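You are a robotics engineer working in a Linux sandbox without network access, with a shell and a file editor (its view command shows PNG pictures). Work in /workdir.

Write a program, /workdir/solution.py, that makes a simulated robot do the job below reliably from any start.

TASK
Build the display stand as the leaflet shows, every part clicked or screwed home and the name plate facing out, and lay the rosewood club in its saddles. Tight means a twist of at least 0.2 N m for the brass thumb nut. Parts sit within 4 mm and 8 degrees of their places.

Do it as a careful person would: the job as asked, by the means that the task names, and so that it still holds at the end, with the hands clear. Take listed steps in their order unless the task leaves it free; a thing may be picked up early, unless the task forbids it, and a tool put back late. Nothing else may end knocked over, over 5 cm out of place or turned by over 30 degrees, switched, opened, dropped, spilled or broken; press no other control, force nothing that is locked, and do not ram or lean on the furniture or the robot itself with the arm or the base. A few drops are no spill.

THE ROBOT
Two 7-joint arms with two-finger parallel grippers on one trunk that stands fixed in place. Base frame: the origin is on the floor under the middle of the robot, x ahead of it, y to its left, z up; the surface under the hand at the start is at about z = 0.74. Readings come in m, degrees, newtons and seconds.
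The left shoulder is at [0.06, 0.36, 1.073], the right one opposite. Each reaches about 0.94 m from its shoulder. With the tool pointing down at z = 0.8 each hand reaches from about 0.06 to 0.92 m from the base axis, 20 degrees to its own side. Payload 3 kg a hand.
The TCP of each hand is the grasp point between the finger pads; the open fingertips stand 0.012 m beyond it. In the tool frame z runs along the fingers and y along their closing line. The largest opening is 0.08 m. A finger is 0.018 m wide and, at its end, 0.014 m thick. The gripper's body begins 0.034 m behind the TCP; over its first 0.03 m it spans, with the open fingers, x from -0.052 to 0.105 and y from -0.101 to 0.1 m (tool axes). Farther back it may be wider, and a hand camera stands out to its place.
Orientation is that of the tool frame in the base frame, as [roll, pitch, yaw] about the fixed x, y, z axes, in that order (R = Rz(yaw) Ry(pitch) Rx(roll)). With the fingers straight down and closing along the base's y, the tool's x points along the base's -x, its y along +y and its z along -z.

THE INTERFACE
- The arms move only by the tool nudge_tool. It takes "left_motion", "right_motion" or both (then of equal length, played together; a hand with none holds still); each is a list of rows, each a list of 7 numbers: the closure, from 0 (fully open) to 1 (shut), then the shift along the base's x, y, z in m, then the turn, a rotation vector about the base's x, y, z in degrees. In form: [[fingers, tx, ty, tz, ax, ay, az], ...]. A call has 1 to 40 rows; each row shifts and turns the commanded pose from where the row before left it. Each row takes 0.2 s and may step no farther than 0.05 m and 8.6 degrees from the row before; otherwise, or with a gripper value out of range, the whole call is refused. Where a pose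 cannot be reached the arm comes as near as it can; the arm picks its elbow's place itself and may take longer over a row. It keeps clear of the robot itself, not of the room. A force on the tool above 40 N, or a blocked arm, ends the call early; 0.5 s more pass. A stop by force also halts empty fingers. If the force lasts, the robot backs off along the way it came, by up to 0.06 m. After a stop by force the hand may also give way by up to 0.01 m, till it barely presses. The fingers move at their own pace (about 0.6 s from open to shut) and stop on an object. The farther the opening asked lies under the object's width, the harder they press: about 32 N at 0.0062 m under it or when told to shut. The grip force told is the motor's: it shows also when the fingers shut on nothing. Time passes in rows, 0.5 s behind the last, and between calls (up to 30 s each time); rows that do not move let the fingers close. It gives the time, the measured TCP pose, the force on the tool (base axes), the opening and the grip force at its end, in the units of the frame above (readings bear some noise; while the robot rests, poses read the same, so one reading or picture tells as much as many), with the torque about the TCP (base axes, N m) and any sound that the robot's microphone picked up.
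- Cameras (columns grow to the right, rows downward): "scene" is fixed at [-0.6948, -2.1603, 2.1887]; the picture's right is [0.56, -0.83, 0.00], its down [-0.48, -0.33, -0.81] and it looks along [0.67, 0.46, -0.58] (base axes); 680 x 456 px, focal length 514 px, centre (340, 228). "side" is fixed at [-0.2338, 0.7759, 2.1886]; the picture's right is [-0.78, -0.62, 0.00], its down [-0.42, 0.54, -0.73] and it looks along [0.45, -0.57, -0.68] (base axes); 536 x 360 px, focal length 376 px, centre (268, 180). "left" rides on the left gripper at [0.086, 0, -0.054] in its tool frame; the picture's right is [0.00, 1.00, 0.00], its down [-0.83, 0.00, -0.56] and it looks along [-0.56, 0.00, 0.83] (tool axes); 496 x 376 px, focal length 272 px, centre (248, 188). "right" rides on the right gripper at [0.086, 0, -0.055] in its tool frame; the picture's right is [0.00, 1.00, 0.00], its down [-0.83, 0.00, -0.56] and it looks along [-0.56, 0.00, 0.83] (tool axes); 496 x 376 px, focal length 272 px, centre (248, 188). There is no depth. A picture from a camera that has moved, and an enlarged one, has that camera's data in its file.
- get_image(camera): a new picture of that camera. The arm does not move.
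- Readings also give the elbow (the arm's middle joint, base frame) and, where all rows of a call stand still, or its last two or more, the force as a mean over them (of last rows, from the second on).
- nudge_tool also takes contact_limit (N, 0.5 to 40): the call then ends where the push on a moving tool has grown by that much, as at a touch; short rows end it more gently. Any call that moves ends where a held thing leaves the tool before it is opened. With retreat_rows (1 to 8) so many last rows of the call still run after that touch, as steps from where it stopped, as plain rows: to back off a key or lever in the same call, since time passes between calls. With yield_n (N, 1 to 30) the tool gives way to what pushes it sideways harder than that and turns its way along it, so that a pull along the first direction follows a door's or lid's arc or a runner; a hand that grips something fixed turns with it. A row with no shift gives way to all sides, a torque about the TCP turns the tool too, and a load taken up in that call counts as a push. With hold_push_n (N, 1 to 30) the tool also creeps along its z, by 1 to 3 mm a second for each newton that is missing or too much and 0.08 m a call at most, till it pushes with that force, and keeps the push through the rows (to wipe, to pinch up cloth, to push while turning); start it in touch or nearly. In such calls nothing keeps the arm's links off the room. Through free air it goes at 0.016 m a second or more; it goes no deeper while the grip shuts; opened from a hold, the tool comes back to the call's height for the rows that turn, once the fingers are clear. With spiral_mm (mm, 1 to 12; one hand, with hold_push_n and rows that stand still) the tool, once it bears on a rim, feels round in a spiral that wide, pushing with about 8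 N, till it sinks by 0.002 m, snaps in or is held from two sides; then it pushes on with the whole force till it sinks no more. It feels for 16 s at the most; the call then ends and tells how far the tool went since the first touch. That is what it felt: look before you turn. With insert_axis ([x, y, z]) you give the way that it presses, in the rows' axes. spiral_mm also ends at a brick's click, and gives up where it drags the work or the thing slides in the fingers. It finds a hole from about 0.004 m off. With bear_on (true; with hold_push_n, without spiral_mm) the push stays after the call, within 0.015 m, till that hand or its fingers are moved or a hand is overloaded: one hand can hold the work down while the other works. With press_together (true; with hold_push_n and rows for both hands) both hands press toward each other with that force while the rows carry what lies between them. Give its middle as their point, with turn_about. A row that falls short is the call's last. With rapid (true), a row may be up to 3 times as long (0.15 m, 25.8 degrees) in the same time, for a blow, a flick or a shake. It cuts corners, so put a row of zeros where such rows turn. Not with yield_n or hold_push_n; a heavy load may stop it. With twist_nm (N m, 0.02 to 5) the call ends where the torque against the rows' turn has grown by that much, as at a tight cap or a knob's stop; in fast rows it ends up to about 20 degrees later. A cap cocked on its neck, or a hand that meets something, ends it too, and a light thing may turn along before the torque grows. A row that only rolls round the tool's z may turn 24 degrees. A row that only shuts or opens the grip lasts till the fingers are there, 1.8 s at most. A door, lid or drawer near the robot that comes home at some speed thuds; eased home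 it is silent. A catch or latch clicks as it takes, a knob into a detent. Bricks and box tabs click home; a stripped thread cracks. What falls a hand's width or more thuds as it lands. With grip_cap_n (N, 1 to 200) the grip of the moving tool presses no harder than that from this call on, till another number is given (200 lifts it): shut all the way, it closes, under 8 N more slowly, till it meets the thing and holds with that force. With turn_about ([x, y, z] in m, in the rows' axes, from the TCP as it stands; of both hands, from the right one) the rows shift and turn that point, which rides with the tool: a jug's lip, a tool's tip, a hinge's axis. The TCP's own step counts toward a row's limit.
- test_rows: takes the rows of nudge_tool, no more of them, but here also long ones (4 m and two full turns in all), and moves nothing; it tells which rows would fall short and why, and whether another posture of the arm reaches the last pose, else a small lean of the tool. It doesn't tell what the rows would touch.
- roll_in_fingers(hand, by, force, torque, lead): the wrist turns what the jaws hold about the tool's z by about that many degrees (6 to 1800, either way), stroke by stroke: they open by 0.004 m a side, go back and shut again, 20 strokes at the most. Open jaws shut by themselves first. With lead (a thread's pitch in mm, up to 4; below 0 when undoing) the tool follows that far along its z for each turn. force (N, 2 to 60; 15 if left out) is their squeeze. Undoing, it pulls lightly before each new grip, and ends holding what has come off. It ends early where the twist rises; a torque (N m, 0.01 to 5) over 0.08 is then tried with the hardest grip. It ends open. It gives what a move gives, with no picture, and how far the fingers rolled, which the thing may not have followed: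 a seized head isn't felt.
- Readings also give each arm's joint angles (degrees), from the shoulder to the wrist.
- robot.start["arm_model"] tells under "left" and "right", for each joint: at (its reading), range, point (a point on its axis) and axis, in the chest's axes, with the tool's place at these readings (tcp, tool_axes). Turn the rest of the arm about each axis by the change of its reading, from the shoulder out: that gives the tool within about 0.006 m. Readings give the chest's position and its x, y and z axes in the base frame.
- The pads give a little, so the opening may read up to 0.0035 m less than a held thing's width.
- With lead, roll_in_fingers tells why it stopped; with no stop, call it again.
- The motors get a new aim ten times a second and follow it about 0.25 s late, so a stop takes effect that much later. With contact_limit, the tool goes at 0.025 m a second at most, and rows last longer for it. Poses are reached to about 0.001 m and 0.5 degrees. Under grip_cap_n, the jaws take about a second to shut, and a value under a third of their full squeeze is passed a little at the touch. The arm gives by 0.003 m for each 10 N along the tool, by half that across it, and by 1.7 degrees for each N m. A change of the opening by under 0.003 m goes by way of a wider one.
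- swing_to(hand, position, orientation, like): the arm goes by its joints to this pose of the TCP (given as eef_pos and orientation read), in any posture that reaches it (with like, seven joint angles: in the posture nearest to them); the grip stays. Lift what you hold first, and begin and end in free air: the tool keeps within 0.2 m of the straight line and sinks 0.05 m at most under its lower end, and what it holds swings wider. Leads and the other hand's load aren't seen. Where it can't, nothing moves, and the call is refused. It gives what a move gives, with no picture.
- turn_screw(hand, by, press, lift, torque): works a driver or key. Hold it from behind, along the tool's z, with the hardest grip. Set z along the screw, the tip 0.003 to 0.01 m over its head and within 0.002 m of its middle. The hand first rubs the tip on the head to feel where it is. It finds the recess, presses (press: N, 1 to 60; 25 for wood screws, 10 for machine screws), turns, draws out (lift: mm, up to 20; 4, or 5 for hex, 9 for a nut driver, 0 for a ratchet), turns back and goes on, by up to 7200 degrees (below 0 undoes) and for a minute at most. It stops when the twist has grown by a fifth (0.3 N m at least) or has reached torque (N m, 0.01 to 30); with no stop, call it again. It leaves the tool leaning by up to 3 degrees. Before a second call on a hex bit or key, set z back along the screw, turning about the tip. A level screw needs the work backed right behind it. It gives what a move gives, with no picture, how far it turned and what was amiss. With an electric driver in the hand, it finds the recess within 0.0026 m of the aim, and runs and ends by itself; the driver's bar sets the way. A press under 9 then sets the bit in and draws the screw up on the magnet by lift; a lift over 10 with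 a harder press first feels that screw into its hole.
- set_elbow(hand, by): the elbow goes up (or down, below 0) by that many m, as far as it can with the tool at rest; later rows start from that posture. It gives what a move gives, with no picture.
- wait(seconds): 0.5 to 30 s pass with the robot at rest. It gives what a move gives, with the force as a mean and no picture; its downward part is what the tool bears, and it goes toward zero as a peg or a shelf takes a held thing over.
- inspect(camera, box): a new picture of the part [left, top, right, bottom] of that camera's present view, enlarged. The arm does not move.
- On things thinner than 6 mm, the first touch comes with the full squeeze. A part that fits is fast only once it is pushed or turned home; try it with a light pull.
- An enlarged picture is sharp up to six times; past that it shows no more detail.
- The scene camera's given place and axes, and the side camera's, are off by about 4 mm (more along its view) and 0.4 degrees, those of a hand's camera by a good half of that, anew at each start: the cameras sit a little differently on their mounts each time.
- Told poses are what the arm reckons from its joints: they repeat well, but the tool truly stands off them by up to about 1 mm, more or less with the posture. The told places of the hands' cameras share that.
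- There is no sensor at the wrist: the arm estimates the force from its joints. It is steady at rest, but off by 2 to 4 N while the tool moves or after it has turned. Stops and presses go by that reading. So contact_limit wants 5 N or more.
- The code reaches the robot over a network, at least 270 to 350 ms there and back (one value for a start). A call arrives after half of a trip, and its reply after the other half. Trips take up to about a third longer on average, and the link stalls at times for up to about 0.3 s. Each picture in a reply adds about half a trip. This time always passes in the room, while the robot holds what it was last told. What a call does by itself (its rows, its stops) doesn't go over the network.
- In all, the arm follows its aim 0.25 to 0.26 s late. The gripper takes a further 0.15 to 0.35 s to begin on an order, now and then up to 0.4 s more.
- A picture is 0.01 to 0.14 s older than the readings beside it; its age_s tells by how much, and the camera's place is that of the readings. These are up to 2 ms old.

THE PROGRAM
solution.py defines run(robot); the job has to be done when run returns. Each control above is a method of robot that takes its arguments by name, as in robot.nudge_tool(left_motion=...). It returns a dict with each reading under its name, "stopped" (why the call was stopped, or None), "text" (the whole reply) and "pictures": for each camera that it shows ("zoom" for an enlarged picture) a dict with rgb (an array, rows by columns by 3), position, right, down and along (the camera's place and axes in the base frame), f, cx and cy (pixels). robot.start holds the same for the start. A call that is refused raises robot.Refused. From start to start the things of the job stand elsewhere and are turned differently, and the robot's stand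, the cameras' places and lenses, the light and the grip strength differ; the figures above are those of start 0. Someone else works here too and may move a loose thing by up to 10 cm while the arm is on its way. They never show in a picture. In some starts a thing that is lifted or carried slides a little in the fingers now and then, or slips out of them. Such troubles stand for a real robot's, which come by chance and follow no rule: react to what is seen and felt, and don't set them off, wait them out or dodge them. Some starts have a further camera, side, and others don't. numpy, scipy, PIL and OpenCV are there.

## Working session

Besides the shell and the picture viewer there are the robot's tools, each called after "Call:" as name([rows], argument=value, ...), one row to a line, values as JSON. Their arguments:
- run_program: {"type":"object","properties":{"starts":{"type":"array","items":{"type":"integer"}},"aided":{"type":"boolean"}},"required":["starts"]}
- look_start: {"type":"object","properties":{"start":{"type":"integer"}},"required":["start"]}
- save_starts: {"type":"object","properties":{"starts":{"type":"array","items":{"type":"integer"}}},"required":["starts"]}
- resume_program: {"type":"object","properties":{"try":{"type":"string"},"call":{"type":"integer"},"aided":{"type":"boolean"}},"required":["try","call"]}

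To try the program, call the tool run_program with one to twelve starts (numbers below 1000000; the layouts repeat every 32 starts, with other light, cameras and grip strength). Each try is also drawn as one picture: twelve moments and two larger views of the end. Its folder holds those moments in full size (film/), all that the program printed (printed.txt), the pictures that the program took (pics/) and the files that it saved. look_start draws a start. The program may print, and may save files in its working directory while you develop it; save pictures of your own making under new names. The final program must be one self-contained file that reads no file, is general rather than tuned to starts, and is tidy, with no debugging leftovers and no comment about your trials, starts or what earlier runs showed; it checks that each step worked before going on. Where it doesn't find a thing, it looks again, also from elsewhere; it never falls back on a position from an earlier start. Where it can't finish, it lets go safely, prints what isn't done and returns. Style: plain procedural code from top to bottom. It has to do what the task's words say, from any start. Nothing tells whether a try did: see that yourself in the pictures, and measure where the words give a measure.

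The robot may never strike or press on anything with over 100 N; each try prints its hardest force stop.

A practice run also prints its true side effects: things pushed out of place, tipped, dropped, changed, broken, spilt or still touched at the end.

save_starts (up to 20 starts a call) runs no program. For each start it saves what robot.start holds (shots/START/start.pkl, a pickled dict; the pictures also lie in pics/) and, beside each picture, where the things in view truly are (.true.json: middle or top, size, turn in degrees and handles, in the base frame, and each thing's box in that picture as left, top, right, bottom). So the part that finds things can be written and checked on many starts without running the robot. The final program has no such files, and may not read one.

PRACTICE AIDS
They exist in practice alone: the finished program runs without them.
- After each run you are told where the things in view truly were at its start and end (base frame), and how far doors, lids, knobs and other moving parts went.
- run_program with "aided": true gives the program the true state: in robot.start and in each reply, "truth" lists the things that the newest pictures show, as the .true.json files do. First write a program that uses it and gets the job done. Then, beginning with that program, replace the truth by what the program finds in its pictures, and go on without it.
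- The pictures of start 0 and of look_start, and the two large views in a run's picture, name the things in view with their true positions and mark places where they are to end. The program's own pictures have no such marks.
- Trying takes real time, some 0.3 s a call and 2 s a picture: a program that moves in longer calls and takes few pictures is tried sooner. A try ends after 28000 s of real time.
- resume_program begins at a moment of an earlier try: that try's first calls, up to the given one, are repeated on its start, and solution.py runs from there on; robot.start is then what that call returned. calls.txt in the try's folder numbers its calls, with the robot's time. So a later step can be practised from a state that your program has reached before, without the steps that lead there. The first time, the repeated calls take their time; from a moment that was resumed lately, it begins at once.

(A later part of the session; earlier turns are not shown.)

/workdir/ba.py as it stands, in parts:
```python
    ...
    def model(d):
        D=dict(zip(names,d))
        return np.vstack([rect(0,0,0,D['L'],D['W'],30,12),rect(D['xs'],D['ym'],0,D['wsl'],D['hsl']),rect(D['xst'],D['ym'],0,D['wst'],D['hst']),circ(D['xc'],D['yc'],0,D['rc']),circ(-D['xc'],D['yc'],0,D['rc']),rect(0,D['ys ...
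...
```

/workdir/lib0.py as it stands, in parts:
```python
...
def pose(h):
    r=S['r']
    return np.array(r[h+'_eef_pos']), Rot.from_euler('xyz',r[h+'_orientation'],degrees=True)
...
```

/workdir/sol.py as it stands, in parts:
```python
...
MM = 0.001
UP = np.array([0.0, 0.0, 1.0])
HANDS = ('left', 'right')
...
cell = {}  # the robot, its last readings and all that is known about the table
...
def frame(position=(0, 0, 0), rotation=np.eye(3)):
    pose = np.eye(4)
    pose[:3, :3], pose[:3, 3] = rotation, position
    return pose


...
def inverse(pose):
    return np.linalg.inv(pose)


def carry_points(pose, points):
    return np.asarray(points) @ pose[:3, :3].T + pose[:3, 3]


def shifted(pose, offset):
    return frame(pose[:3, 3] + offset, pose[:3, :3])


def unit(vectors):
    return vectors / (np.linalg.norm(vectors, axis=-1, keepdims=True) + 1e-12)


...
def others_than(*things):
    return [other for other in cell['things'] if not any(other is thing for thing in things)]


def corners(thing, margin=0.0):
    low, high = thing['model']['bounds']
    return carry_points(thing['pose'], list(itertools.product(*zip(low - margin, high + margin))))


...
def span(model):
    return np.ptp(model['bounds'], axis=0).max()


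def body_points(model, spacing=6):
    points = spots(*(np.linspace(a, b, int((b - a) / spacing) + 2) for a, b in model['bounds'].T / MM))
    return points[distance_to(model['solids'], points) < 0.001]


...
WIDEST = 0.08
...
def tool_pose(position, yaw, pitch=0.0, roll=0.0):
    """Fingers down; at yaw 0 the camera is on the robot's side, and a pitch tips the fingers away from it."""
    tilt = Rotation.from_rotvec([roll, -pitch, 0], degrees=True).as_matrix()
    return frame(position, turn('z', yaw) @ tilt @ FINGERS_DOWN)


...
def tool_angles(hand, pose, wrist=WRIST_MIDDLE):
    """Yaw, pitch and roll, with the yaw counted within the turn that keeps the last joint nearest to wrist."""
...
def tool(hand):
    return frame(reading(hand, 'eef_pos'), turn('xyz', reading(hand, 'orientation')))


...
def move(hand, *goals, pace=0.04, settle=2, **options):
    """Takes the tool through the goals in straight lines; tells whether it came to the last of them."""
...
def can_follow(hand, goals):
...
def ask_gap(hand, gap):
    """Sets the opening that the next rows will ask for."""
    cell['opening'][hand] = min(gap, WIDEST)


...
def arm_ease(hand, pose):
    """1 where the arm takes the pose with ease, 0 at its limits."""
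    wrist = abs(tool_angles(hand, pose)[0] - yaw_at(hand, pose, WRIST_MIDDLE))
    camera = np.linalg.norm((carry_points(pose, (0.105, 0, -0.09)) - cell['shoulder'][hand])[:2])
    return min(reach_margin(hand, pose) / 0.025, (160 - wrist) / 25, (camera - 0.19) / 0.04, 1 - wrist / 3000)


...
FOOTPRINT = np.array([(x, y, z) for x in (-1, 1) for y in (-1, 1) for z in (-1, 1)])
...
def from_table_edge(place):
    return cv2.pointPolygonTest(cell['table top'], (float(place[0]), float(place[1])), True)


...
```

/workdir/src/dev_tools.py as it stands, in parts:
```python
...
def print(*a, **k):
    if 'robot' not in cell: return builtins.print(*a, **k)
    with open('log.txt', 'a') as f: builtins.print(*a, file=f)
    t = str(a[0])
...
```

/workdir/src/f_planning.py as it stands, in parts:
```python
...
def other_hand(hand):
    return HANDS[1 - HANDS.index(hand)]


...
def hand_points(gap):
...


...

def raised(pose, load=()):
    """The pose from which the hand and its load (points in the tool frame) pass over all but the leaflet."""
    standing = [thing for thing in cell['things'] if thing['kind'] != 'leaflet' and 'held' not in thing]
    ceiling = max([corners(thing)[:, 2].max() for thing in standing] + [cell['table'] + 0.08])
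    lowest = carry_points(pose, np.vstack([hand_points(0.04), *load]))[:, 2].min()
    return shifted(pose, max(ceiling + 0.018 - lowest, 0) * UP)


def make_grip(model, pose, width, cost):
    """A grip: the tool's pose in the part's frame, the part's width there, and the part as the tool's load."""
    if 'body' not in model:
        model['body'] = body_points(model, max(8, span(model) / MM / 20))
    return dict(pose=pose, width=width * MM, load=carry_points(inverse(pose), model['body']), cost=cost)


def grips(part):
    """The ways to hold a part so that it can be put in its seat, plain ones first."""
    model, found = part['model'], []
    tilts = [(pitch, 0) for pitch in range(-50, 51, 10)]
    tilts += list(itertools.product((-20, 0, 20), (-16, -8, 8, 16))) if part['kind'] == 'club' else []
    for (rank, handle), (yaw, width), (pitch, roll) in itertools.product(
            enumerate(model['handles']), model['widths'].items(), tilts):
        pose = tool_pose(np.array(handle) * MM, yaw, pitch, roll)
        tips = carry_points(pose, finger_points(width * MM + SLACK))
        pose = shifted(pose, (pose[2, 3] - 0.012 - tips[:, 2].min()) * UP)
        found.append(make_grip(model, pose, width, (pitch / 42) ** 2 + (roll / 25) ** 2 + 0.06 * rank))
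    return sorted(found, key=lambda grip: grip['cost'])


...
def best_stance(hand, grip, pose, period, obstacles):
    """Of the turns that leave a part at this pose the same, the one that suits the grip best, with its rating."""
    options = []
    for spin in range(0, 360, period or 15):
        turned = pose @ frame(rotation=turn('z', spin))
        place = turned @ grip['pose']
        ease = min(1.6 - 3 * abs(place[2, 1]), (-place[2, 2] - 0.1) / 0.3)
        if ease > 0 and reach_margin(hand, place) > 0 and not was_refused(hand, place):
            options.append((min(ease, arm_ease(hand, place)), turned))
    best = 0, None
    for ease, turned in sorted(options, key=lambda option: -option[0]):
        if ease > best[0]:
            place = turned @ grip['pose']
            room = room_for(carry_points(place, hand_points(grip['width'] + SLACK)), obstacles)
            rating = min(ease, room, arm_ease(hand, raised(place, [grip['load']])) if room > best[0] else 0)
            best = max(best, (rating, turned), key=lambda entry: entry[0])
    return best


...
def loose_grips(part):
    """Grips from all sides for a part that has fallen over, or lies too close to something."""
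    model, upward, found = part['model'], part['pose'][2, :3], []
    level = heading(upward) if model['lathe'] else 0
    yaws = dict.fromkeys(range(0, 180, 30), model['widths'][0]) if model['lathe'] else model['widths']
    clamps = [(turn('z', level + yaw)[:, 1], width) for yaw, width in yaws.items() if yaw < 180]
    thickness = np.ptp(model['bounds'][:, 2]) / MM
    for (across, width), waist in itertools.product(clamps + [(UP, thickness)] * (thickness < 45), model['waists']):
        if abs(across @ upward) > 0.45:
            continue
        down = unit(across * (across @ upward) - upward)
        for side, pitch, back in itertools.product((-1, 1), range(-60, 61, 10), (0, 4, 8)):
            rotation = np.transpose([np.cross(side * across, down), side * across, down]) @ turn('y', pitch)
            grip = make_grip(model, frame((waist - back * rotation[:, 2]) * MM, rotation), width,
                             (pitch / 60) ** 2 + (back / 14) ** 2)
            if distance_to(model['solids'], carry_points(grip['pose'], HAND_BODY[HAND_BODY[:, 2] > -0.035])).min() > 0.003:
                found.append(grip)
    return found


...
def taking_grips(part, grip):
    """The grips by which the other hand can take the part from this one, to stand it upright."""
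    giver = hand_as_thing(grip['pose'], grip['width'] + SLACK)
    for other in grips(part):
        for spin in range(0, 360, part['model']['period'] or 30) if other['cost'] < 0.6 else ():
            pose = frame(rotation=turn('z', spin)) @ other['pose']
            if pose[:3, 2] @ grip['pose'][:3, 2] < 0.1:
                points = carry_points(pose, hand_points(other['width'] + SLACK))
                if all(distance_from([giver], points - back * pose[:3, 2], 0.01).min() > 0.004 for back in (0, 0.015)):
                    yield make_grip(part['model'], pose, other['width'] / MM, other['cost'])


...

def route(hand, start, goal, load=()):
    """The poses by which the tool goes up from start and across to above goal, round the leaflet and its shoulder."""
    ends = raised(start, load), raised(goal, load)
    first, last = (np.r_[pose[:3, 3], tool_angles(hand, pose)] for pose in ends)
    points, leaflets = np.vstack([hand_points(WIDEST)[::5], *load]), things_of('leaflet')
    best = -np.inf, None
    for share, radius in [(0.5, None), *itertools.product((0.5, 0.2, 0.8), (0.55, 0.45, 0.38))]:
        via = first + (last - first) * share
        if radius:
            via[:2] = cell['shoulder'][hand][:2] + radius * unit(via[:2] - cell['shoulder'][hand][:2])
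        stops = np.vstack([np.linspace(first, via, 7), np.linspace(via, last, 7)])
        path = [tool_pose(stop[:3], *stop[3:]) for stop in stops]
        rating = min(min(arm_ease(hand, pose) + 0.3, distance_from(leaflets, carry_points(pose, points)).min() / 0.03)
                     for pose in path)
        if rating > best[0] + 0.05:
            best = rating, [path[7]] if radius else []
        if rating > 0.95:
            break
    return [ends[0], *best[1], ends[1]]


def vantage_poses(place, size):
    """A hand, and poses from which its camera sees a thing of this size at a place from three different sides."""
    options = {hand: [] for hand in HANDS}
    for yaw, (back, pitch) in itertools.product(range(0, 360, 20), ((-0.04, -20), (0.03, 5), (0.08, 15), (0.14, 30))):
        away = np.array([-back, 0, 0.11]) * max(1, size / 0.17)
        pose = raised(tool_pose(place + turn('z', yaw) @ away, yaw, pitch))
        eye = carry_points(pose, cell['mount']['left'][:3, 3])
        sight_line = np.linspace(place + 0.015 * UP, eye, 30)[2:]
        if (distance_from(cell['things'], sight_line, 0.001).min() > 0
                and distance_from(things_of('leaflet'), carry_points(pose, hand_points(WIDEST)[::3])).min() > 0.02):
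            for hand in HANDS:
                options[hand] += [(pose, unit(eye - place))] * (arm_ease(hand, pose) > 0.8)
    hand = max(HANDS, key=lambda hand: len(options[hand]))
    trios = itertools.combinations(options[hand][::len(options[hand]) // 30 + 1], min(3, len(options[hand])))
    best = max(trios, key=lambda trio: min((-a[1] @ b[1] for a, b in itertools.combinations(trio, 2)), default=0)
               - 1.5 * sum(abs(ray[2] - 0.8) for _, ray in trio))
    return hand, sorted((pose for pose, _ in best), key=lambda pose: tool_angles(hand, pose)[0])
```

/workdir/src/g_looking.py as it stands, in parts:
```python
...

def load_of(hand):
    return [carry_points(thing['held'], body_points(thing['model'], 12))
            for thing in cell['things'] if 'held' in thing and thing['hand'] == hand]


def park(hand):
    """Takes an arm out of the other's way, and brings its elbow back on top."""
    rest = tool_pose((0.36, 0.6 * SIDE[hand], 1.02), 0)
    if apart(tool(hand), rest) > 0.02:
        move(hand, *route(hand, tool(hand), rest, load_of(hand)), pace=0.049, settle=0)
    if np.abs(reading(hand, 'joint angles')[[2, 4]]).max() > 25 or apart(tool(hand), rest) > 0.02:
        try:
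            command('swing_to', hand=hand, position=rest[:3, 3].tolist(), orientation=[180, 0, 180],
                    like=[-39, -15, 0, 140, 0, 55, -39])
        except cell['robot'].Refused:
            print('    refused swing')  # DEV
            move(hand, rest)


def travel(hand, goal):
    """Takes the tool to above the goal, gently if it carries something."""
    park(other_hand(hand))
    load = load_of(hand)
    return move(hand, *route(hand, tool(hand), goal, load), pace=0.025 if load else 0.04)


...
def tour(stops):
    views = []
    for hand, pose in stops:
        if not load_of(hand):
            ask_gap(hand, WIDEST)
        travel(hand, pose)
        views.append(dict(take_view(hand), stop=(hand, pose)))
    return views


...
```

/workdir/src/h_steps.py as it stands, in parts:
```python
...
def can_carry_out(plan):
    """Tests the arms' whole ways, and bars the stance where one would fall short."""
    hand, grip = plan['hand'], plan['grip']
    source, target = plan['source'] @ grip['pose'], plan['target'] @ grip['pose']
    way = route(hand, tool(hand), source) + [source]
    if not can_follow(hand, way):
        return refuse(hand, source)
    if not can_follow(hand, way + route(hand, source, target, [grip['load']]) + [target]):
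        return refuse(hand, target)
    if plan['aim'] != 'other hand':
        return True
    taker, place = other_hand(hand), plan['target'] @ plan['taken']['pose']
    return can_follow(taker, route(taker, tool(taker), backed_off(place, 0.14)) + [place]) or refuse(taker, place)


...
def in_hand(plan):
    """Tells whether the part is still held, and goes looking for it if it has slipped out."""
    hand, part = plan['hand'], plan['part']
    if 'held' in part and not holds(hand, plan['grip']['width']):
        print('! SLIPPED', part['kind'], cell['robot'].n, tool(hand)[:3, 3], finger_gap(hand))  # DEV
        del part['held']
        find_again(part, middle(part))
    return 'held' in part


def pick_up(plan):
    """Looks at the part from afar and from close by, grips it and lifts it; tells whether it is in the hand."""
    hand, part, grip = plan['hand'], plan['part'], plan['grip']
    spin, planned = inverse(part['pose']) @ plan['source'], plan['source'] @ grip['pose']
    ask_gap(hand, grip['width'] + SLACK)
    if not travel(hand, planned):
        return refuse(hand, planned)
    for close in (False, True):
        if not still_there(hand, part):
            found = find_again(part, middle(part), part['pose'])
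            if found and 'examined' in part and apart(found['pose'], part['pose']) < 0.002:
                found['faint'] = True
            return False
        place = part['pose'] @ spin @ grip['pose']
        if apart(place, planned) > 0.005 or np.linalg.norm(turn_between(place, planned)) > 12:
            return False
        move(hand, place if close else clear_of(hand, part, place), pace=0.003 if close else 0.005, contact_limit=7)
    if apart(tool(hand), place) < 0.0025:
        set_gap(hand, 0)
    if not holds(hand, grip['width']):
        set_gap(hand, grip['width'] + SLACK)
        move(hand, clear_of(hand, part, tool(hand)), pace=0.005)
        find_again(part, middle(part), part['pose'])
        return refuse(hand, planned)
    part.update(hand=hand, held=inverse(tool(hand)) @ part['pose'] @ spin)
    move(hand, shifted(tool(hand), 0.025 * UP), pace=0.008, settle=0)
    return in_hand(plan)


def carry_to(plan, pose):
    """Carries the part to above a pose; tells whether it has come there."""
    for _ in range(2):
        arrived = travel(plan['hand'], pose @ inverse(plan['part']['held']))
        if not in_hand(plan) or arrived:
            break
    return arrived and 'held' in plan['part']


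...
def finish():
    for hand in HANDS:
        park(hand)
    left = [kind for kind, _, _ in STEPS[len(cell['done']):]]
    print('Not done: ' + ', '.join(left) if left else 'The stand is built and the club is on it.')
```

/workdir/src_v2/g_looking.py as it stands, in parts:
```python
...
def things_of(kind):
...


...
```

```bash
cd /workdir && cp -r src src_v3 && python - <<'EOF'
import re
def sub(f, a, b, n=1):
    s = open(f).read(); assert s.count(a) >= 1, (f, a); open(f, 'w').write(s.replace(a, b) if n == 0 else s.replace(a, b, n))
f = 'src/f_planning.py'
sub(f, """            for hand in HANDS:
                options[hand] += [(pose, unit(eye - place))] * (arm_ease(hand, pose) > 0.8)
""", """            for hand in HANDS:
                if arm_ease(hand, pose) > 0.8:
                    options[hand].append((pose, unit(eye - place)))
""")
sub(f, '''def raised(pose, load=()):
    """The pose from which the hand and its load (points in the tool frame) pass over all but the leaflet."""
    standing = [thing for thing in cell['things'] if thing['kind'] != 'leaflet' and 'held' not in thing]
    ceiling = max([corners(thing)[:, 2].max() for thing in standing] + [cell['table'] + 0.08])
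    lowest = carry_points(pose, np.vstack([hand_points(0.04), *load]))[:, 2].min()
''', '''def raised(pose):
    """The pose from which the empty hand passes over all but the leaflet."""
    standing = [thing for thing in cell['things'] if thing['kind'] != 'leaflet' and 'held' not in thing]
    ceiling = max([corners(thing)[:, 2].max() for thing in standing] + [cell['table'] + 0.08])
    lowest = carry_points(pose, hand_points(0.04))[:, 2].min()
''')
sub(f, "arm_ease(hand, raised(place, [grip['load']]))", "arm_ease(hand, raised(place))")
sub(f, '''def route(hand, start, goal, load=()):
    """The poses by which the tool goes up from start and across to above goal, round the leaflet and its shoulder."""
    ends = raised(start, load), raised(goal, load)
    first, last = (np.r_[pose[:3, 3], tool_angles(hand, pose)] for pose in ends)
    points, leaflets = np.vstack([hand_points(WIDEST)[::5], *load]), things_of('leaflet')
''', '''def route(hand, start, goal):
    """The poses by which the empty hand goes up and across to above goal, round the leaflet and its shoulder."""
    ends = raised(start), raised(goal)
    first, last = (np.r_[pose[:3, 3], tool_angles(hand, pose)] for pose in ends)
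    points, leaflets = hand_points(WIDEST)[::5], things_of('leaflet')
''')
sub(f, '''def vantage_poses(''', '''def map_cells(points):
    """The column and row of the height map under each of the points."""
    return np.clip((points[..., :2] + (0.2, 1.2)) / 0.004, 0, (399, 599)).astype(np.int32)


def height_map(things):
    """For cells of 4 mm: the top of the tallest of the things within 12 mm, or else a little over the table."""
    heights = np.full((600, 400), cell['table'] + 0.006, np.float32)
    boxes = [carry_points(thing['pose'], solid[:3] + FOOTPRINT * (solid[3:6] + solid[7]))
             for thing in things for solid in thing['model']['solids']]
    for box in sorted(boxes, key=lambda box: box[:, 2].max()):
        cv2.fillConvexPoly(heights, cv2.convexHull(map_cells(box)), float(box[:, 2].max()))
    return cv2.dilate(heights, cv2.getStructuringElement(cv2.MORPH_ELLIPSE, (7, 7)))


def low_route(hand, start, goal, part, grip):
    """The poses by which a part is carried to above goal: just over what is in the way, and off the table's edge."""
    heights, load = height_map(others_than(part)), carry_points(inverse(grip['pose']), part['model']['body'])
    points, arms = np.vstack([load, hand_points(grip['width'])[::3]]), np.linalg.norm(load, axis=1)
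    margins = 0.012 + 0.08 * np.r_[arms, np.zeros(len(points) - len(load))]
    first, last = (np.r_[pose[:3, 3], tool_angles(hand, pose)] for pose in (start, goal))
    across, options = unit(np.cross(UP, (last - first)[:3])), []
    for share, aside in [(0.5, 0), *itertools.product((0.2, 0.5, 0.8), (-0.18, -0.12, -0.06, 0.06, 0.12, 0.18))]:
        via, stops = first + (last - first) * share + np.r_[aside * across, 0, 0, 0], [first]
        for begin, end in (first, via), (via, last):
            sweep = np.radians(np.linalg.norm((end - begin)[3:])) * max(arms.max(), 0.1)
            stops += list(np.linspace(begin, end, int((np.linalg.norm((end - begin)[:2]) + sweep) / 0.012) + 2)[1:])
        path = [tool_pose((*stop[:2], 0), *stop[3:]) for stop in stops]
        placed = np.array([carry_points(pose, points) for pose in path])
        columns, rows = np.moveaxis(map_cells(placed), -1, 0)
        levels = (heights[rows, columns] + margins - placed[..., 2]).max(1)
        levels[[0, -1]] = np.maximum(levels[[0, -1]], (first[2], last[2]))
        steps = np.arange(len(path))
        levels = (levels - 0.01 * np.maximum(np.abs(steps - steps[:, None]) - 1, 0)).max(1)
        path = [shifted(pose, level * UP) for pose, level in zip(path, levels)]
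        fall = levels + placed[:, :len(load), 2].min(1) - cell['table']
        brink = np.exp(-np.array([max(from_table_edge(stop), 0) for stop in stops]) / 0.06)
        strain = sum(max(0.5 - arm_ease(hand, pose), 0) ** 2 for pose in path[::3])
        options.append((fall @ (1 + 5 * brink) + 20 * strain, path))
    return min(options, key=lambda option: option[0])[1]


def vantage_poses(''')
sub(f, '''def make_grip(model, pose, width, cost):
    """A grip: the tool's pose in the part's frame, the part's width there, and the part as the tool's load."""
    if 'body' not in model:
        model['body'] = body_points(model, max(8, span(model) / MM / 20))
    return dict(pose=pose, width=width * MM, load=carry_points(inverse(pose), model['body']), cost=cost)
''', '''def make_grip(pose, width, cost):
    """A grip: the tool's pose in the part's frame, the part's width there (given in mm), and how awkward it is."""
    return dict(pose=pose, width=width * MM, cost=cost)
''')
sub(f, "make_grip(model, pose, width, (pitch / 42)", "make_grip(pose, width, (pitch / 42)")
sub(f, """make_grip(model, frame((waist - back * rotation[:, 2]) * MM, rotation), width,
                             (pitch / 60) ** 2 + (back / 14) ** 2)""", """make_grip(frame((waist - back * rotation[:, 2]) * MM, rotation), width,
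                             (pitch / 60) ** 2 + (back / 14) ** 2)""")
sub(f, "make_grip(part['model'], pose, other['width'] / MM, other['cost'])", "dict(other, pose=pose)")
sub(f, "carry_points(inverse(grip['pose']), part['model']['body'])", "carry_points(inverse(grip['pose']), body_points(part['model'], 9))")

f = 'src/g_looking.py'
sub(f, '''def load_of(hand):
    return [carry_points(thing['held'], body_points(thing['model'], 12))
            for thing in cell['things'] if 'held' in thing and thing['hand'] == hand]


''', '')
sub(f, "route(hand, tool(hand), rest, load_of(hand))", "route(hand, tool(hand), rest)")
sub(f, '''    """Takes the tool to above the goal, gently if it carries something."""
    park(other_hand(hand))
    load = load_of(hand)
    return move(hand, *route(hand, tool(hand), goal, load), pace=0.025 if load else 0.04)
''', '''    """Takes the empty hand to above the goal."""
    park(other_hand(hand))
    return move(hand, *route(hand, tool(hand), goal))
''')
sub(f, """        if not load_of(hand):
            ask_gap(hand, WIDEST)
""", """        ask_gap(hand, WIDEST)
""")

f = 'src/h_steps.py'
sub(f, """    if not can_follow(hand, way + route(hand, source, target, [grip['load']]) + [target]):
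""", """    carry = low_route(hand, source, target, plan['part'], grip)
    if not can_follow(hand, way + carry[::len(carry) // 10 + 1] + [target]):
""")
sub(f, """    move(hand, shifted(tool(hand), 0.025 * UP), pace=0.008, settle=0)
    return in_hand(plan)
""", """    return True
""")
sub(f, '''    for _ in range(2):
        arrived = travel(plan['hand'], pose @ inverse(plan['part']['held']))
        if not in_hand(plan) or arrived:
            break
    return arrived and 'held' in plan['part']
''', '''    hand, part = plan['hand'], plan['part']
    park(other_hand(hand))
    grip = dict(plan['grip'], pose=inverse(part['held']))
    way = low_route(hand, tool(hand), pose @ grip['pose'], part, grip)
    print('    carry', len(way), 'heights', [round((p[2, 3] - cell['table']) * 1e3) for p in way[::4]])  # DEV
    arrived = move(hand, way[0], pace=0.008, settle=0) and move(hand, *way[1:], pace=0.016)
    return in_hand(plan) and arrived
''')
sub(f, "Looks at the part from afar and from close by, grips it and lifts it;", "Looks at the part from afar and from close by, and grips it;")
EOF
grep -n "load" src/*.py | grep -v dev_tools; python build.py dev && python lint.py | grep -v "unused local"; sed -n 1,40p t6.py
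```

```text
src/f_planning.py:276:    heights, load = height_map(others_than(part)), carry_points(inverse(grip['pose']), body_points(part['model'], 9))
src/f_planning.py:277:    points, arms = np.vstack([load, hand_points(grip['width'])[::3]]), np.linalg.norm(load, axis=1)
src/f_planning.py:278:    margins = 0.012 + 0.08 * np.r_[arms, np.zeros(len(points) - len(load))]
src/f_planning.py:294:        fall = levels + placed[:, :len(load), 2].min(1) - cell['table']
unused globals ['draw', 'montage', 'restore', 'shot', 'time', 'truth_things']
REDEFINED run
long lines [612, 824, 958, 1011, 1108, 1141, 1189, 1405, 1456, 1509, 1702, 1841, 1842, 1866, 1877, 1879, 1897, 1898, 1899, 1901, 1910, 1922, 1927, 1930, 1936, 1943, 1946, 1947]
from sol import *
import sys,json,glob
def layout(s):
    T={}
    for f in glob.glob(f'shots/{s}/pics/*.true.json'):
        j=json.load(open(f)); j=j if isinstance(j,list) else j['things']
        for t in truth_things(j): T[t['kind'],*t['pose'][:2,3].round(3)]=t
    T=list(T.values()); P=[t for t in T if t['kind']=='plinth'][0]['pose']
    if not any(t['kind']=='leaflet' for t in T): T.append(make_thing('leaflet',frame((P[0,3]+0.246,P[1,3],0.74),turn('z',-90))))
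    return T
def merge(stand,part,foot):
    m=stand['model']; e=part['model']['edges'].copy(); so=part['model']['solids'].copy(); e[:,:3]+=np.array(foot)*MM; so[:,:3]+=np.array(foot)*MM
    stand['model']=shape([m['edges'],e],np.vstack([m['solids'],so]),m['stuff'],m['marks'],360,floors=(24,))
if __name__=='__main__':
  cell.update(table=0.74,refused=[],shoulder={h:np.array((0.06,0.36*SIDE[h],1.073)) for h in HANDS})
  for s in range(int(sys.argv[1]),int(sys.argv[2])):
    T=cell['things']=layout(s); t0=time.time()
    stand=[t for t in T if t['kind']=='plinth'][0]; c=[t for t in T if t['kind']=='club'][0]['pose'][:2,3]
    cell['table top']=np.array([[c+(a,b)] for a,b in((-.095,-.63),(.69,-.63),(.69,.63),(-.095,.63))],np.float32)
    out=f'{s} n{len(T)} x{stand["pose"][0,3]:.2f} '
    for kind,foot,depth in STEPS:
        if not any(t['kind']==kind for t in T): continue
        for a in range(4):
            parts=[t for t in T if t['kind']==kind]
            p=choose_plan(parts,stand['pose']@frame(np.array(foot)*MM))
            if p is None: out+=f'**{kind} NONE** '; part=parts[0] if parts else None; break
            part=p['part']; pitch=tool_angles('left',p['grip']['pose'])[1]
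            if not (p['aim']=='seat') or p['cost']>0.5 or (kind=='nut' and abs(pitch)>1): out+=f"{kind[:7].replace(' ','')}{'' if p['aim']=='seat' else '>'}{p['hand'][0].upper()}{pitch:.0f}:{p['cost']:.2f} "
            if (p['aim']=='seat'): break
            part['pose']=p['target']
        if part: T[:]=others_than(part); merge(stand,part,foot)
    print(out,round(time.time()-t0),flush=True)
```

Call:
run_program(starts=[75,77], aided=true)

```text
start 75: the program ran to its end; ended at 1464 s after 564 calls; force stops 0; side effects: none; picture: runs/023_start75/film.png
truly, at the start (base frame, m): walnut plinth middle [0.683, 0.131, 0.764], turned -95.0 degrees; red leather panel middle [0.636, -0.175, 0.755], turned -1.0 degrees; wooden token middle [0.422, 0.525, 0.751], turned -162.0 degrees; silver washer middle [0.839, -0.195, 0.744], turned -29.0 degrees; name plate middle [0.493, 0.502, 0.764], turned -90.0 degrees; silver washer middle [0.655, -0.282, 0.748], turned -157.0 degrees; rosewood club middle [0.482, 0.151, 0.774], turned -89.0 degrees; slim pillar middle [0.532, 0.518, 0.781], turned -5.0 degrees; brass thumb nut middle [0.716, -0.379, 0.748], turned 142.0 degrees; brass thumb nut middle [0.484, -0.157, 0.752], turned 137.0 degrees; stout pillar middle [0.723, 0.467, 0.782], turned -90.0 degrees; small saddle middle [0.643, 0.62, 0.752], turned -106.0 degrees; silver concho middle [0.584, -0.236, 0.757], turned -104.0 degrees; large saddle middle [0.623, 0.47, 0.756], turned -90.0 degrees; brass tray middle [0.61, -0.217, 0.747], turned -91.0 degrees; pillar tray middle [0.608, 0.502, 0.748], turned -90.0 degrees
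truly, at the end (base frame, m): walnut plinth middle [0.68, 0.132, 0.764], turned -95.0 degrees; red leather panel middle [0.692, 0.132, 0.768], turned -95.0 degrees; wooden token middle [0.692, 0.132, 0.775], turned -96.0 degrees; silver washer middle [0.698, 0.215, 0.776], turned -21.0 degrees; name plate middle [0.635, 0.137, 0.772], turned -95.0 degrees; silver washer middle [0.685, 0.047, 0.776], turned -147.0 degrees; rosewood club middle [0.692, 0.146, 0.866], turned -95.0 degrees; slim pillar middle [0.706, 0.306, 0.79], turned -94.0 degrees; brass thumb nut middle [0.685, 0.047, 0.789], turned 40.0 degrees; brass thumb nut middle [0.699, 0.216, 0.789], turned -14.0 degrees; silver concho middle [0.647, 0.246, 0.768], turned -71.0 degrees; stout pillar middle [0.677, -0.043, 0.79], turned -94.0 degrees; small saddle middle [0.706, 0.306, 0.832], turned -94.0 degrees; silver concho middle [0.629, 0.026, 0.768], turned -124.0 degrees; large saddle middle [0.677, -0.043, 0.832], turned -94.0 degrees; pillar tray middle [0.608, 0.502, 0.748], turned -90.0 degrees
! SLIPPED washer 87 [0.686  0.0449 0.814 ] 0.0
! examine washer [0.6859 0.0447] (array([0.6819, 0.0044, 0.7678]), 17)
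! examine plate [0.4934 0.502 ] (array([0.4924, 0.5012, 0.7437]), 0)
! SLIPPED concho 413 [ 0.5793 -0.0253  0.804 ] 0.0
! examine concho [ 0.5798 -0.0251] (array([ 0.6155, -0.0495,  0.7635]), 1)
! examine club [0.4815 0.1511] (array([0.4807, 0.1552, 0.7422]), 2)
! SLID club 0.0 0.25
! SLID club 0.0 0.23
! examine club [0.6903 0.154 ] (array([0.6919, 0.154 , 0.8326]), 1)
The stand is built and the club is on it.

start 77: the program ran to its end; ended at 889 s after 365 calls; force stops 0; side effects: stand panel on the floor; picture: runs/023_start77/film.png
truly, at the start (base frame, m): walnut plinth middle [0.813, 0.146, 0.764], turned -91.0 degrees; red leather panel middle [0.786, -0.178, 0.755], turned 0.0 degrees; wooden token middle [0.875, 0.637, 0.751], turned -156.0 degrees; silver washer middle [0.688, -0.384, 0.744], turned -53.0 degrees; name plate middle [0.643, 0.502, 0.764], turned -90.0 degrees; silver washer middle [0.763, -0.342, 0.744], turned 70.0 degrees; rosewood club middle [0.658, 0.14, 0.774], turned -90.0 degrees; slim pillar middle [0.694, 0.479, 0.781], turned 95.0 degrees; brass thumb nut middle [0.579, -0.127, 0.748], turned 69.0 degrees; brass thumb nut middle [0.618, -0.19, 0.752], turned -48.0 degrees; silver concho middle [0.571, 0.004, 0.753], turned 33.0 degrees; stout pillar middle [0.934, 0.218, 0.777], turned -16.0 degrees; small saddle middle [0.639, 0.629, 0.752], turned -87.0 degrees; silver concho middle [0.562, -0.241, 0.753], turned -176.0 degrees; large saddle middle [0.773, 0.47, 0.756], turned -90.0 degrees; brass tray middle [0.761, -0.22, 0.747], turned -90.0 degrees
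truly, at the end (base frame, m): walnut plinth middle [0.813, 0.146, 0.764], turned -91.0 degrees; red leather panel middle [0.517, 0.143, 0.004], turned 90.0 degrees; wooden token middle [0.875, 0.637, 0.751], turned -156.0 degrees; silver washer middle [0.688, -0.384, 0.744], turned -53.0 degrees; name plate middle [0.643, 0.502, 0.764], turned -90.0 degrees; silver washer middle [0.763, -0.342, 0.744], turned 70.0 degrees; rosewood club middle [0.658, 0.14, 0.774], turned -90.0 degrees; slim pillar middle [0.694, 0.479, 0.781], turned 95.0 degrees; brass thumb nut middle [0.618, -0.19, 0.752], turned -48.0 degrees; silver concho middle [0.571, 0.004, 0.753], turned 33.0 degrees; stout pillar middle [0.934, 0.218, 0.777], turned -16.0 degrees; small saddle middle [0.639, 0.629, 0.752], turned -87.0 degrees; silver concho middle [0.562, -0.241, 0.753], turned -176.0 degrees; large saddle middle [0.773, 0.47, 0.756], turned -90.0 degrees
! examine panel [0.5441 0.1436] None
! examine panel [ 0.846 -0.178] (array([ 0.7633, -0.3299,  0.7488]), 1)
! examine panel [ 0.7633 -0.3299] None
! examine panel [ 0.72  -0.178] None
! examine panel [ 0.846 -0.178] None
! examine panel [0.5   0.264] None
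! examine panel [ 0.498 -0.03 ] None
! examine panel [0.502 0.43 ] None
! examine panel [1.216 0.074] None
! examine panel [ 0.502 -0.202] None
! examine panel [0.502 0.112] None
! examine panel [ 0.72  -0.178] None
! examine panel [ 0.846 -0.178] None
! examine panel [0.502 0.266] None
! examine panel [ 0.502 -0.03 ] None
! examine panel [0.504 0.442] None
! examine panel [1.154 0.056] None
! examine panel [ 0.502 -0.2  ] None
! examine panel [0.502 0.102] None
Not done: panel, washer, washer, nut, nut, token, plate, concho, concho, slim pillar, stout pillar, small saddle, large saddle, club
```

```bash
cd /workdir && sed -n 20,60p runs/023_start77/log.txt | cut -c1-240; echo; grep -v "truth\|snapshot" runs/023_start75/log.txt | sed -n 19,400p | cut -c1-200 | grep -v "look \|stand plinth" | head -150
```

```text
STEP panel (0, 12, 0) 91.6
   snapshot 53 
  plan right table 1.48 [ 0.7858 -0.1775  0.7513] [0. 0. 0.] [0.544  0.143  0.7403] [90. -0.  0.] 0
      look panel v25 share 0.89 rating 0.89 moved [-0.3  0.4 -0.4] [-0.  0.  0.]
      look panel v26 share 0.82 rating 0.82 moved [-0.1 -0.4 -0.3] [0.  0.  0.1]
    carry 53 heights [48, 82, 103, 103, 103, 103, 103, 103, 103, 103, 73, 63, 63, 57]
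      held panel v27 share 0.83 rating 0.83 moved [ 0.9 -0.  -0.3] [ 0.7 -0.1 -0.1]
    #68 151.1 nudge r contac=6 [543.8 142.8 753.9] F [-0.2 -1.   1.2] gap 51.3 | stopped in row 7 (right hand): TOUCH
    #69 152.6 nudge r  [543.8 142.7 753.9] F [ 0.  -0.7  1.1] gap 61.4 | heard: thud
   snapshot 70 
  plan left seat 1.08 [0.5441 0.1436 0.7403] [-90.  -0.   0.] [0.8254 0.1453 0.7643] [89. -0. -0.] 0
        truth red leather panel [0.517, 0.143, 0.004] yaw 90.0 tilt 0
      look panel v28 share 0.10 rating 0.10 moved [-6.4  0.4  0. ] [-0.   0.   0.2]
      recognise panel v31 share 0.36 rating 18.41 moved [ -55.7 -139.2   17.4] [ -0.7  47.5 173. ]
! examine panel [0.5441 0.1436] None
    again plinth [ 0.1837 -0.0623 -0.6735] (0.69, 0.83)
    again leaflet [ 0.2145  0.294  -0.0024] (0.83, 0.99)
    again brass tray [-0.216  -0.4182 -0.347 ] (0.63, 0.76)
    again pillar tray [-0.1847 -0.6254 -1.1742] (0.68, 0.69)
    again club [ 0.2786  0.2235 -0.574 ] (0.81, 0.94)
      recognise panel v52 share 0.45 rating 51.75 moved [0. 0. 0.] [-0.  0. -0.]
! examine panel [ 0.846 -0.178] (array([ 0.7633, -0.3299,  0.7488]), 1)
   snapshot 125 
  plan right table 1.48 [ 0.7633 -0.3299  0.7488] [-0. -0. -0.] [0.544  0.143  0.7403] [90. -0.  0.] 0
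      look panel v53 share 0.25 rating 0.25 moved [-0.7 -5.5 -0. ] [-0.  -0.   0.3]
      recognise panel v56 share 0.20 rating -43.32 moved [-33.4 134.5  16.2] [   0.1   61.6 -168.4]
! examine panel [ 0.7633 -0.3299] None
    again plinth [ 0.374  -0.1748 -0.9491] (0.69, 0.82)
    again leaflet [-5.8717 -0.5691 -0.1043] (0.84, 0.95)
    again brass tray [-0.2511 -0.5683 -0.7094] (0.63, 0.76)
    again pillar tray [-0.0181 -0.5246 -1.3757] (0.69, 0.71)
    again club [0.1083 0.0043 0.4263] (0.81, 0.93)
      recognise panel v77 share 0.37 rating 45.84 moved [0. 0. 0.] [-0. -0.  0.]
! examine panel [ 0.72  -0.178] None
      recognise panel v80 share 0.43 rating 43.44 moved [0. 0. 0.] [ 0. -0.  0.]
! examine panel [ 0.846 -0.178] None
      recognise panel v83 share 0.42 rating 44.13 moved [-0. -0.  0.] [ 0. -0. -0.]
! examine panel [0.5   0.264] None
      recognise panel v86 share 0.28 rating -5.76 moved [ 0. -0.  0.] [-0. -0.  0.]
! examine panel [ 0.498 -0.03 ] None
      recognise panel v89 share 0.23 rating -25.37 moved [0. 0. 0.] [-0. -0. -0.]

    stout pillar [723.4 466.4 744. ] 88.7 (0.76, 0.77)
STEP panel (0, 12, 0) 91.4
  plan left seat 0.12 [ 0.6367 -0.1751  0.751 ] [-1. 10. -0.] [0.695  0.1305 0.764 ] [-95.  10.   0.] 0
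    carry 47 heights [49, 49, 61, 61, 61, 61, 82, 81, 79, 79, 85, 85]
      held panel v27 share 0.78 rating 0.78 moved [ 0.2 -0.3 -0.3] [ 0.2 -0.3  0.1]
      held panel v29 share 0.84 rating 0.84 moved [ 0.6  0.2 -0.2] [-0. -0. -0.]
    #70 150.2 nudge l contac=6 [694.9 130.1 779.2] F [-1.7  0.7  1.1] gap 50.9 | stopped in row 16 (left hand): TOUCH
    lowered [1.  0.3 0.4]
    #71 151.9 nudge l contac=14 [694.8 130.  779. ] F [ 1.1 -0.2 -0.6] gap 50.9 | stopped in row 5 (left hand): TOUCH
    pressed [0.9 0.2 0.2]
      seated panel v31 share 0.85 rating 0.85 moved [ 0.2  0.8 -0.2] [ 0.2 -0.3  0.1]
STEP washer (85, 12, 8) 155.0
  plan right seat 0.09 [ 0.6556 -0.2822  0.744 ] [75. -0. -0.] [0.686  0.0449 0.7715] [85. -0. -0.] 0
    carry 31 heights [44, 44, 35, 40, 50, 50, 58, 73]
    #87 191.0 nudge r  [686.   44.9 814. ] F [-1.1  0.1 -0.8] gap 0.0 | stopped in row 32 (right hand): the held thing left the tool
! SLIPPED washer 87 [0.686  0.0449 0.814 ] 0.0
      recognise washer v36 share 0.56 rating 95.21 moved [-0. -0.  0.] [ 0. -0. -0.]
! examine washer [0.6859 0.0447] (array([0.6819, 0.0044, 0.7678]), 17)
  plan right seat 0.0 [0.6819 0.0044 0.7678] [90. 16. -3.] [0.686  0.0449 0.7715] [85. -0. -0.] 0
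    carry 9 heights [60, 73, 74]
      held washer v39 share 0.77 rating 0.77 moved [ 0.1 -0.5 -0. ] [ 0.2 -0.1  0. ]
      held washer v41 share 0.87 rating 0.87 moved [-0.  -0.1 -0. ] [0.  0.1 0. ]
    #112 249.0 nudge r contac=6 [687.3  45.8 785.3] F [-1.3 -0.3  1. ] gap 34.6 | stopped in row 12 (right hand): TOUCH
    lowered [-0.4  0.4  0.4]
    #113 251.0 nudge r contac=14 [687.3  45.8 785. ] F [-0.4 -0.6  0.1] gap 34.6 | stopped in row 6 (right hand): TOUCH
    pressed [-0.4  0.4  0.1]
      seated washer v43 share 0.79 rating 0.79 moved [ 0.3 -0.1  0.5] [-0.1 -0.2 -0. ]
STEP washer (-85, 12, 8) 254.0
  plan right table 0.46 [ 0.8398 -0.1953  0.74  ] [15. 10. -0.] [0.438 0.031 0.74 ] [-15.  10.   0.] 0
    carry 47 heights [34, 40, 40, 53, 53, 53, 55, 65, 54, 68, 68, 66]
      held washer v46 share 0.78 rating 0.78 moved [-0.2 -0.3  0.3] [ 0.1 -0.5 -0. ]
    #131 288.8 nudge r contac=6 [438.1  31.7 754.4] F [0.3 3.  0.3] gap 34.0 | stopped in row 7 (right hand): TOUCH
  plan left seat 0.0 [0.4382 0.0317 0.74  ] [-90.  -0.   0.] [0.7034 0.2145 0.7722] [-50.  -0.  -0.] 0
    carry 35 heights [52, 61, 59, 56, 53, 51, 51, 64, 74]
      held washer v49 share 0.67 rating 0.67 moved [ 0.1 -0.3 -0.3] [-0.5 -0.   0. ]
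      held washer v51 share 0.87 rating 0.87 moved [ 0.1  0.1 -0. ] [ 0.1 -0.2  0. ]
    #151 333.5 nudge l contac=6 [701.8 214.3 798.5] F [1.5 0.4 1.1] gap 35.0 | stopped in row 4 (left hand): TOUCH
    lowered [-0. -0. 15.]
    #152 341.5 nudge l hold_p=8 spiral=3 insert=[ 0  0 -1] [698.9 216.3 783.3] F [ 0.1 -0.5  0. ] gap 35.0 | the left tool went since the first touch: [-0.0032, 0.0018, -0.0003] stopped in row 3 (left
    #153 343.4 nudge l contac=14 [699.  216.2 783.1] F [ 1.2  1.2 -0.4] gap 35.0 | stopped in row 5 (left hand): TOUCH
    pressed [-2.8  1.9 -0.4]
      seated washer v53 share 0.81 rating 0.81 moved [-0.1  0.3  0.6] [ 0.1 -0.4 -0. ]
STEP nut (85, 12, 17) 346.8
  plan right seat 0.0 [ 0.7168 -0.3789  0.74  ] [45. -0.  0.] [0.6849 0.0462 0.7802] [85. -0.  0.] 0
    carry 43 heights [34, 40, 46, 46, 39, 39, 51, 51, 51, 59, 75]
      held nut v56 share 0.84 rating 0.84 moved [-0.   0.2 -0.2] [-0.  -0.3 -0. ]
      held nut v58 share 0.73 rating 0.73 moved [-0.6 -0.1  0.8] [-0.1 -0.6 -0. ]
    strokes 100 100 7.2
    last twist [-0.01  0.08 -0.05] 37.0
      screwed nut v59 share 0.74 rating 0.74 moved [-0.1  0.2  1.1] [ 0.  0. -0.]
      seated nut v61 share 0.85 rating 0.85 moved [-0.6  0.4  0.8] [ 0.5 -0.   0. ]
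STEP nut (-85, 12, 17) 627.7
  plan left table 0.65 [ 0.4851 -0.1568  0.744 ] [-60. -20.   0.] [0.438 0.143 0.74 ] [-75. -20.   0.] 0
    carry 38 heights [42, 42, 50, 55, 73, 77, 72, 65, 61, 52]
      held nut v64 share 0.84 rating 0.84 moved [-0.   0.2 -0.4] [-0.  -0.1  0. ]
    #251 673.1 nudge l contac=6 [438.3 143.3 757. ] F [-0.3 -0.4 -0.4] gap 25.6 | stopped in row 7 (left hand): TOUCH
  plan left seat 0.0 [0.4382 0.1432 0.74  ] [-75.  -0.   0.] [0.7001 0.2162 0.7801] [-65.   0.  -0.] 0
    carry 27 heights [51, 55, 55, 51, 51, 63, 74]
      held nut v67 share 0.85 rating 0.85 moved [ 0.1 -0.3  0. ] [ 0.2 -0.9  0. ]
      held nut v69 share 0.88 rating 0.88 moved [-0.2  0.1  0.2] [ 0.2 -0.2  0. ]
    #269 704.9 nudge l contac=6 [698.5 215.5 800.5] F [-0.7  0.3 -1.6] gap 25.8 | stopped in row 4 (left hand): TOUCH
    strokes 100 100 7.4
    last twist [0.37 0.15 0.2 ] 39.0
      screwed nut v70 share 0.80 rating 0.80 moved [-0.3 -0.4 -0.1] [ 0. -0.  0.]
      seated nut v72 share 0.94 rating 0.94 moved [ 0.1 -0.4  1.5] [1.1 0.3 0. ]
STEP token (0, 12, 0) 947.0
  plan left seat 0.0 [0.4226 0.525  0.74  ] [-1. -0.  0.] [0.6914 0.1312 0.7623] [65.  0.  0.] 0
    carry 53 heights [48, 48, 62, 72, 61, 61, 60, 51, 42, 47, 59, 59, 66, 66]
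      held token v75 share 0.77 rating 0.77 moved [ 0.5 -0.1  0.2] [-0.3  0.1 -0.1]
      held token v77 share 0.73 rating 0.73 moved [-0.1  0.  -0. ] [ 0.2  0.1 -0.1]
    #348 984.7 nudge l contac=6 [691.1 130.9 785.3] F [ 0.3 -0.6  0. ] gap 34.6 | stopped in row 8 (left hand): TOUCH
    lowered [-0.2 -0.3  0.8]
    #349 986.8 nudge l contac=14 [691.1 130.9 785.3] F [-0.4 -0.4  0.2] gap 34.6 | stopped in row 6 (left hand): TOUCH
    pressed [-0.2 -0.3  0.8]
      seated token v79 share 0.80 rating 0.80 moved [ 0.3 -0.3  1. ] [-0.3 -0.2 -0.3]
STEP plate (0, -44, -12) 990.4
      recognise plate v82 share 0.63 rating 122.56 moved [ 0.8 -1.  -0.3] [ 0.  -0.2  0.1]
! examine plate [0.4934 0.502 ] (array([0.4924, 0.5012, 0.7437]), 0)
  plan left seat 0.24 [0.4924 0.5012 0.7437] [-90.   0.   0.] [0.6354 0.1358 0.7508] [-95.  -0.  -0.] 0
    carry 37 heights [70, 74, 76, 79, 79, 75, 60, 60, 77, 77]
      held plate v85 share 0.86 rating 0.86 moved [-0.4  0.7  0. ] [-0.1  0.3 -0.3]
      held plate v87 share 0.82 rating 0.82 moved [-0.  -0.   0.1] [ 0.   0.1 -0. ]
    #375 1042.8 nudge l contac=6 [632.5 101.7 796.7] F [ 2.9 -1.8 -2.9] gap 5.5 | stopped in row 6 (left hand): TOUCH
    lowered [ 0.2 -0.4 10.4]
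    #376 1054.2 nudge l hold_p=8 spiral=3 insert=[ 0  0 -1] [631.7 101.8 785.7] F [ 2.5 -1.7  1.6] gap 5.5 | the left tool went since the first touch: [-0.0006, 0.0004, 0.0001] stopped in row 3 (left 
    #377 1056.1 nudge l contac=14 [631.9 101.8 785.7] F [-1.3 -0.5  0.7] gap 5.5 | stopped in row 5 (left hand): TOUCH
    pressed [-0.4 -0.3 -0.6]
      seated plate v89 share 0.92 rating 0.92 moved [-1.  -0.2  0.8] [0.1 0.1 0.1]
STEP concho (110, -42, -10) 1059.8
  plan right seat 0.0 [ 0.5846 -0.2355  0.744 ] [60.  0.  0.] [0.6273 0.0279 0.7542] [40. -0.  0.] 0
    carry 27 heights [42, 42, 42, 52, 62, 62, 62]
      held concho v92 share 0.73 rating 0.73 moved [-0.5  0.4  0.3] [ 0.  -0.1  0. ]
      held concho v94 share 0.73 rating 0.73 moved [-0.1  0.1  0.1] [ 0.2 -0.1  0. ]
    #398 1095.2 nudge r contac=6 [628.8  26.3 778.5] F [ 1.7  1.7 -2.8] gap 26.6 | heard: snap stopped in row 9 (right hand): TOUCH
    lowered [-0.8 -0.5  0.1]
    #399 1097.2 nudge r contac=14 [628.8  26.3 778.5] F [ 0.1 -1.5  0. ] gap 26.6 | stopped in row 5 (right hand): TOUCH
    pressed [-0.8 -0.5  0.1]
      seated concho v96 share 0.57 rating 0.57 moved [-0.1 -0.4 -0.4] [-0.1  0.3  0. ]
STEP concho (-110, -42, -10) 1100.4
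  plan right table 0.4 [ 0.456  -0.3819  0.74  ] [45. -0. -0.] [0.438 0.031 0.74 ] [75. -0.  0.] 0
    carry 54 heights [44, 44, 50, 53, 42, 49, 50, 54, 64, 64, 69, 82, 80, 65]
    #413 1126.3 nudge r  [579.3 -25.3 804. ] F [-1.4  2.3 -1.3] gap 0.0 | stopped in row 40 (right hand): the held thing left the tool
! SLIPPED concho 413 [ 0.5793 -0.0253  0.804 ] 0.0
      recognise concho v101 share 0.68 rating 85.77 moved [ 0. -0.  0.] [-0.  0.  0.]
! examine concho [ 0.5798 -0.0251] (array([ 0.6155, -0.0495,  0.7635]), 1)
  plan left seat 0.0 [ 0.6155 -0.0495  0.7635] [-75.   0.  -1.] [0.6471 0.2454 0.7552] [-50.  -0.  -0.] 0
    carry 33 heights [64, 64, 66, 57, 44, 69, 77, 77, 64]
      held concho v104 share 0.68 rating 0.68 moved [-0.3 -0.4  0.3] [-0.3  0.1  0. ]
      held concho v106 share 0.69 rating 0.69 moved [-0.  -0.   0.2] [-0.2 -0.4 -0. ]
    #436 1181.8 nudge l contac=6 [645.9 245.6 778.1] F [-0.6 -1.8  0.8] gap 26.6 | heard: snap stopped in row 8 (left hand): TOUCH
    lowered [-0.1  0.4  0.4]
    #437 1183.7 nudge l contac=14 [646.  245.5 778.1] F [-0.3  0.1 -1.3] gap 26.6 | stopped in row 5 (left hand): TOUCH
    pressed [0.  0.3 0.4]
      seated concho v108 share 0.75 rating 0.75 moved [-0.5  0.9  0.2] [ 0.1 -0.5 -0. ]
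STEP slim pillar (-175, 12, -11.5) 1186.9
  plan left seat 0.0 [0.5323 0.5177 0.744 ] [-6.  0.  0.] [0.7044 0.3056 0.7519] [-94.  -0.  -0.] 0
    carry 39 heights [75, 75, 82, 100, 83, 77, 95, 95, 95, 95]
      held slim pillar v111 share 0.54 rating 0.54 moved [-0.5 -0.2 -0.1] [-0.1  0.3 -0.5]
      held slim pillar v113 share 0.64 rating 0.64 moved [ 0.8 -0.2  0.2] [-0.2 -0.9 -0.2]
    #457 1218.0 nudge l contac=6 [705.6 305.6 816.4] F [ 0.8  0.9 -0.6] gap 29.5 | stopped in row 4 (left hand): TOUCH
    lowered [-0.1  0.5 10.6]
    #458 1220.3 nudge l hold_p=8 spiral=3 insert=[ 0  0 -1] [705.1 306.  806.9] F [-0.5 -0.3  0.4] gap 29.5 | the left tool went since the first touch: [-0.0002, 0.0004, -0.0007] heard: snap stopped i
    #459 1222.2 nudge l contac=14 [705.1 306.  806.9] F [-0.3  0.6 -0.8] gap 29.5 | stopped in row 5 (left hand): TOUCH
    pressed [-0.6  0.9  1.1]
      seated slim pillar v115 share 0.67 rating 0.67 moved [ 1.1 -0.3  0.3] [-0.1 -0.8 -0.2]
STEP stout pillar (175, 12, -11.5) 1226.0
  plan left seat 0.0 [0.7234 0.4664 0.744 ] [-91.  -0.   0.] [ 0.6762 -0.0431  0.7526] [-95.   0.  -0.] 0
    carry 49 heights [87, 87, 96, 96, 96, 104, 77, 106, 123, 123, 125, 115, 96]
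      held stout pillar v118 share 0.64 rating 0.64 moved [-0.2  0.8  0.5] [ 0.3 -0.4 -0.3]
      held stout pillar v120 share 0.64 rating 0.64 moved [ 0.2 -0.1 -0.1] [-0.  -0.2 -0.4]
    #480 1260.8 nudge l contac=6 [676.5 -42.2 806.2] F [-4.8  1.9 -0.6] gap 39.5 | heard: snap stopped in row 9 (left hand): TOUCH
    lowered [-0.   0.4  0.7]
    #481 1262.6 nudge l contac=14 [676.5 -42.2 806.2] F [1.1 1.2 0.1] gap 39.5 | stopped in row 5 (left hand): TOUCH
    pressed [-0.   0.4  0.7]
      seated stout pillar v122 share 0.65 rating 0.65 moved [ 1.3 -0.2  0.9] [ 0.2 -1.2 -0.2]
STEP small saddle (-175, 12, 55) 1266.2
  plan left seat 0.0 [0.6442 0.6202 0.74  ] [-106.    0.    0.] [0.7051 0.3062 0.8186] [-95.  -0.  -0.] 0
    carry 33 heights [40, 44, 44, 56, 52, 52, 72, 112, 112]
      held small saddle v125 share 0.77 rating 0.77 moved [ 0.3  0.7 -0.4] [-0.   0.1 -0.2]
      held small saddle v127 share 0.78 rating 0.78 moved [-0.1 -0.   0.2] [-0.1  0.3  0.2]
    #501 1299.8 nudge l contac=6 [705.4 306.4 838. ] F [-1.2  0.1  0.5] gap 57.8 | stopped in row 5 (left hand): TOUCH
    lowered [0.  0.2 6.9]
    #502 1302.0 nudge l hold_p=8 spiral=3 insert=[ 0  0 -1] [705.4 306.1 831. ] F [ 0.2 -0.4  1.2] gap 57.8 | the left tool went since the first touch: [-0.0001, -0.0003, -0.0007] heard: snap stopped 
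    #503 1303.9 nudge l contac=14 [705.4 306.1 831. ] F [-0.1  0.4 -0.1] gap 57.8 | stopped in row 5 (left hand): TOUCH
    pressed [ 0.  -0.1 -0.1]
      seated small saddle v129 share 0.81 rating 0.81 moved [ 0.2 -0.2 -0.4] [-0.3  0.6  0.1]
STEP large saddle (175, 12, 55) 1307.4
  plan left seat 0.6 [0.6234 0.4696 0.744 ] [-0.  0. -0.] [ 0.6758 -0.0432  0.8189] [-5.  0. -0.] 0
    carry 48 heights [46, 46, 58, 58, 68, 75, 85, 85, 84, 91, 103, 119]
      held large saddle v132 share 0.81 rating 0.81 moved [0.7 0.2 0.1] [-0.   0.3 -0.2]
```

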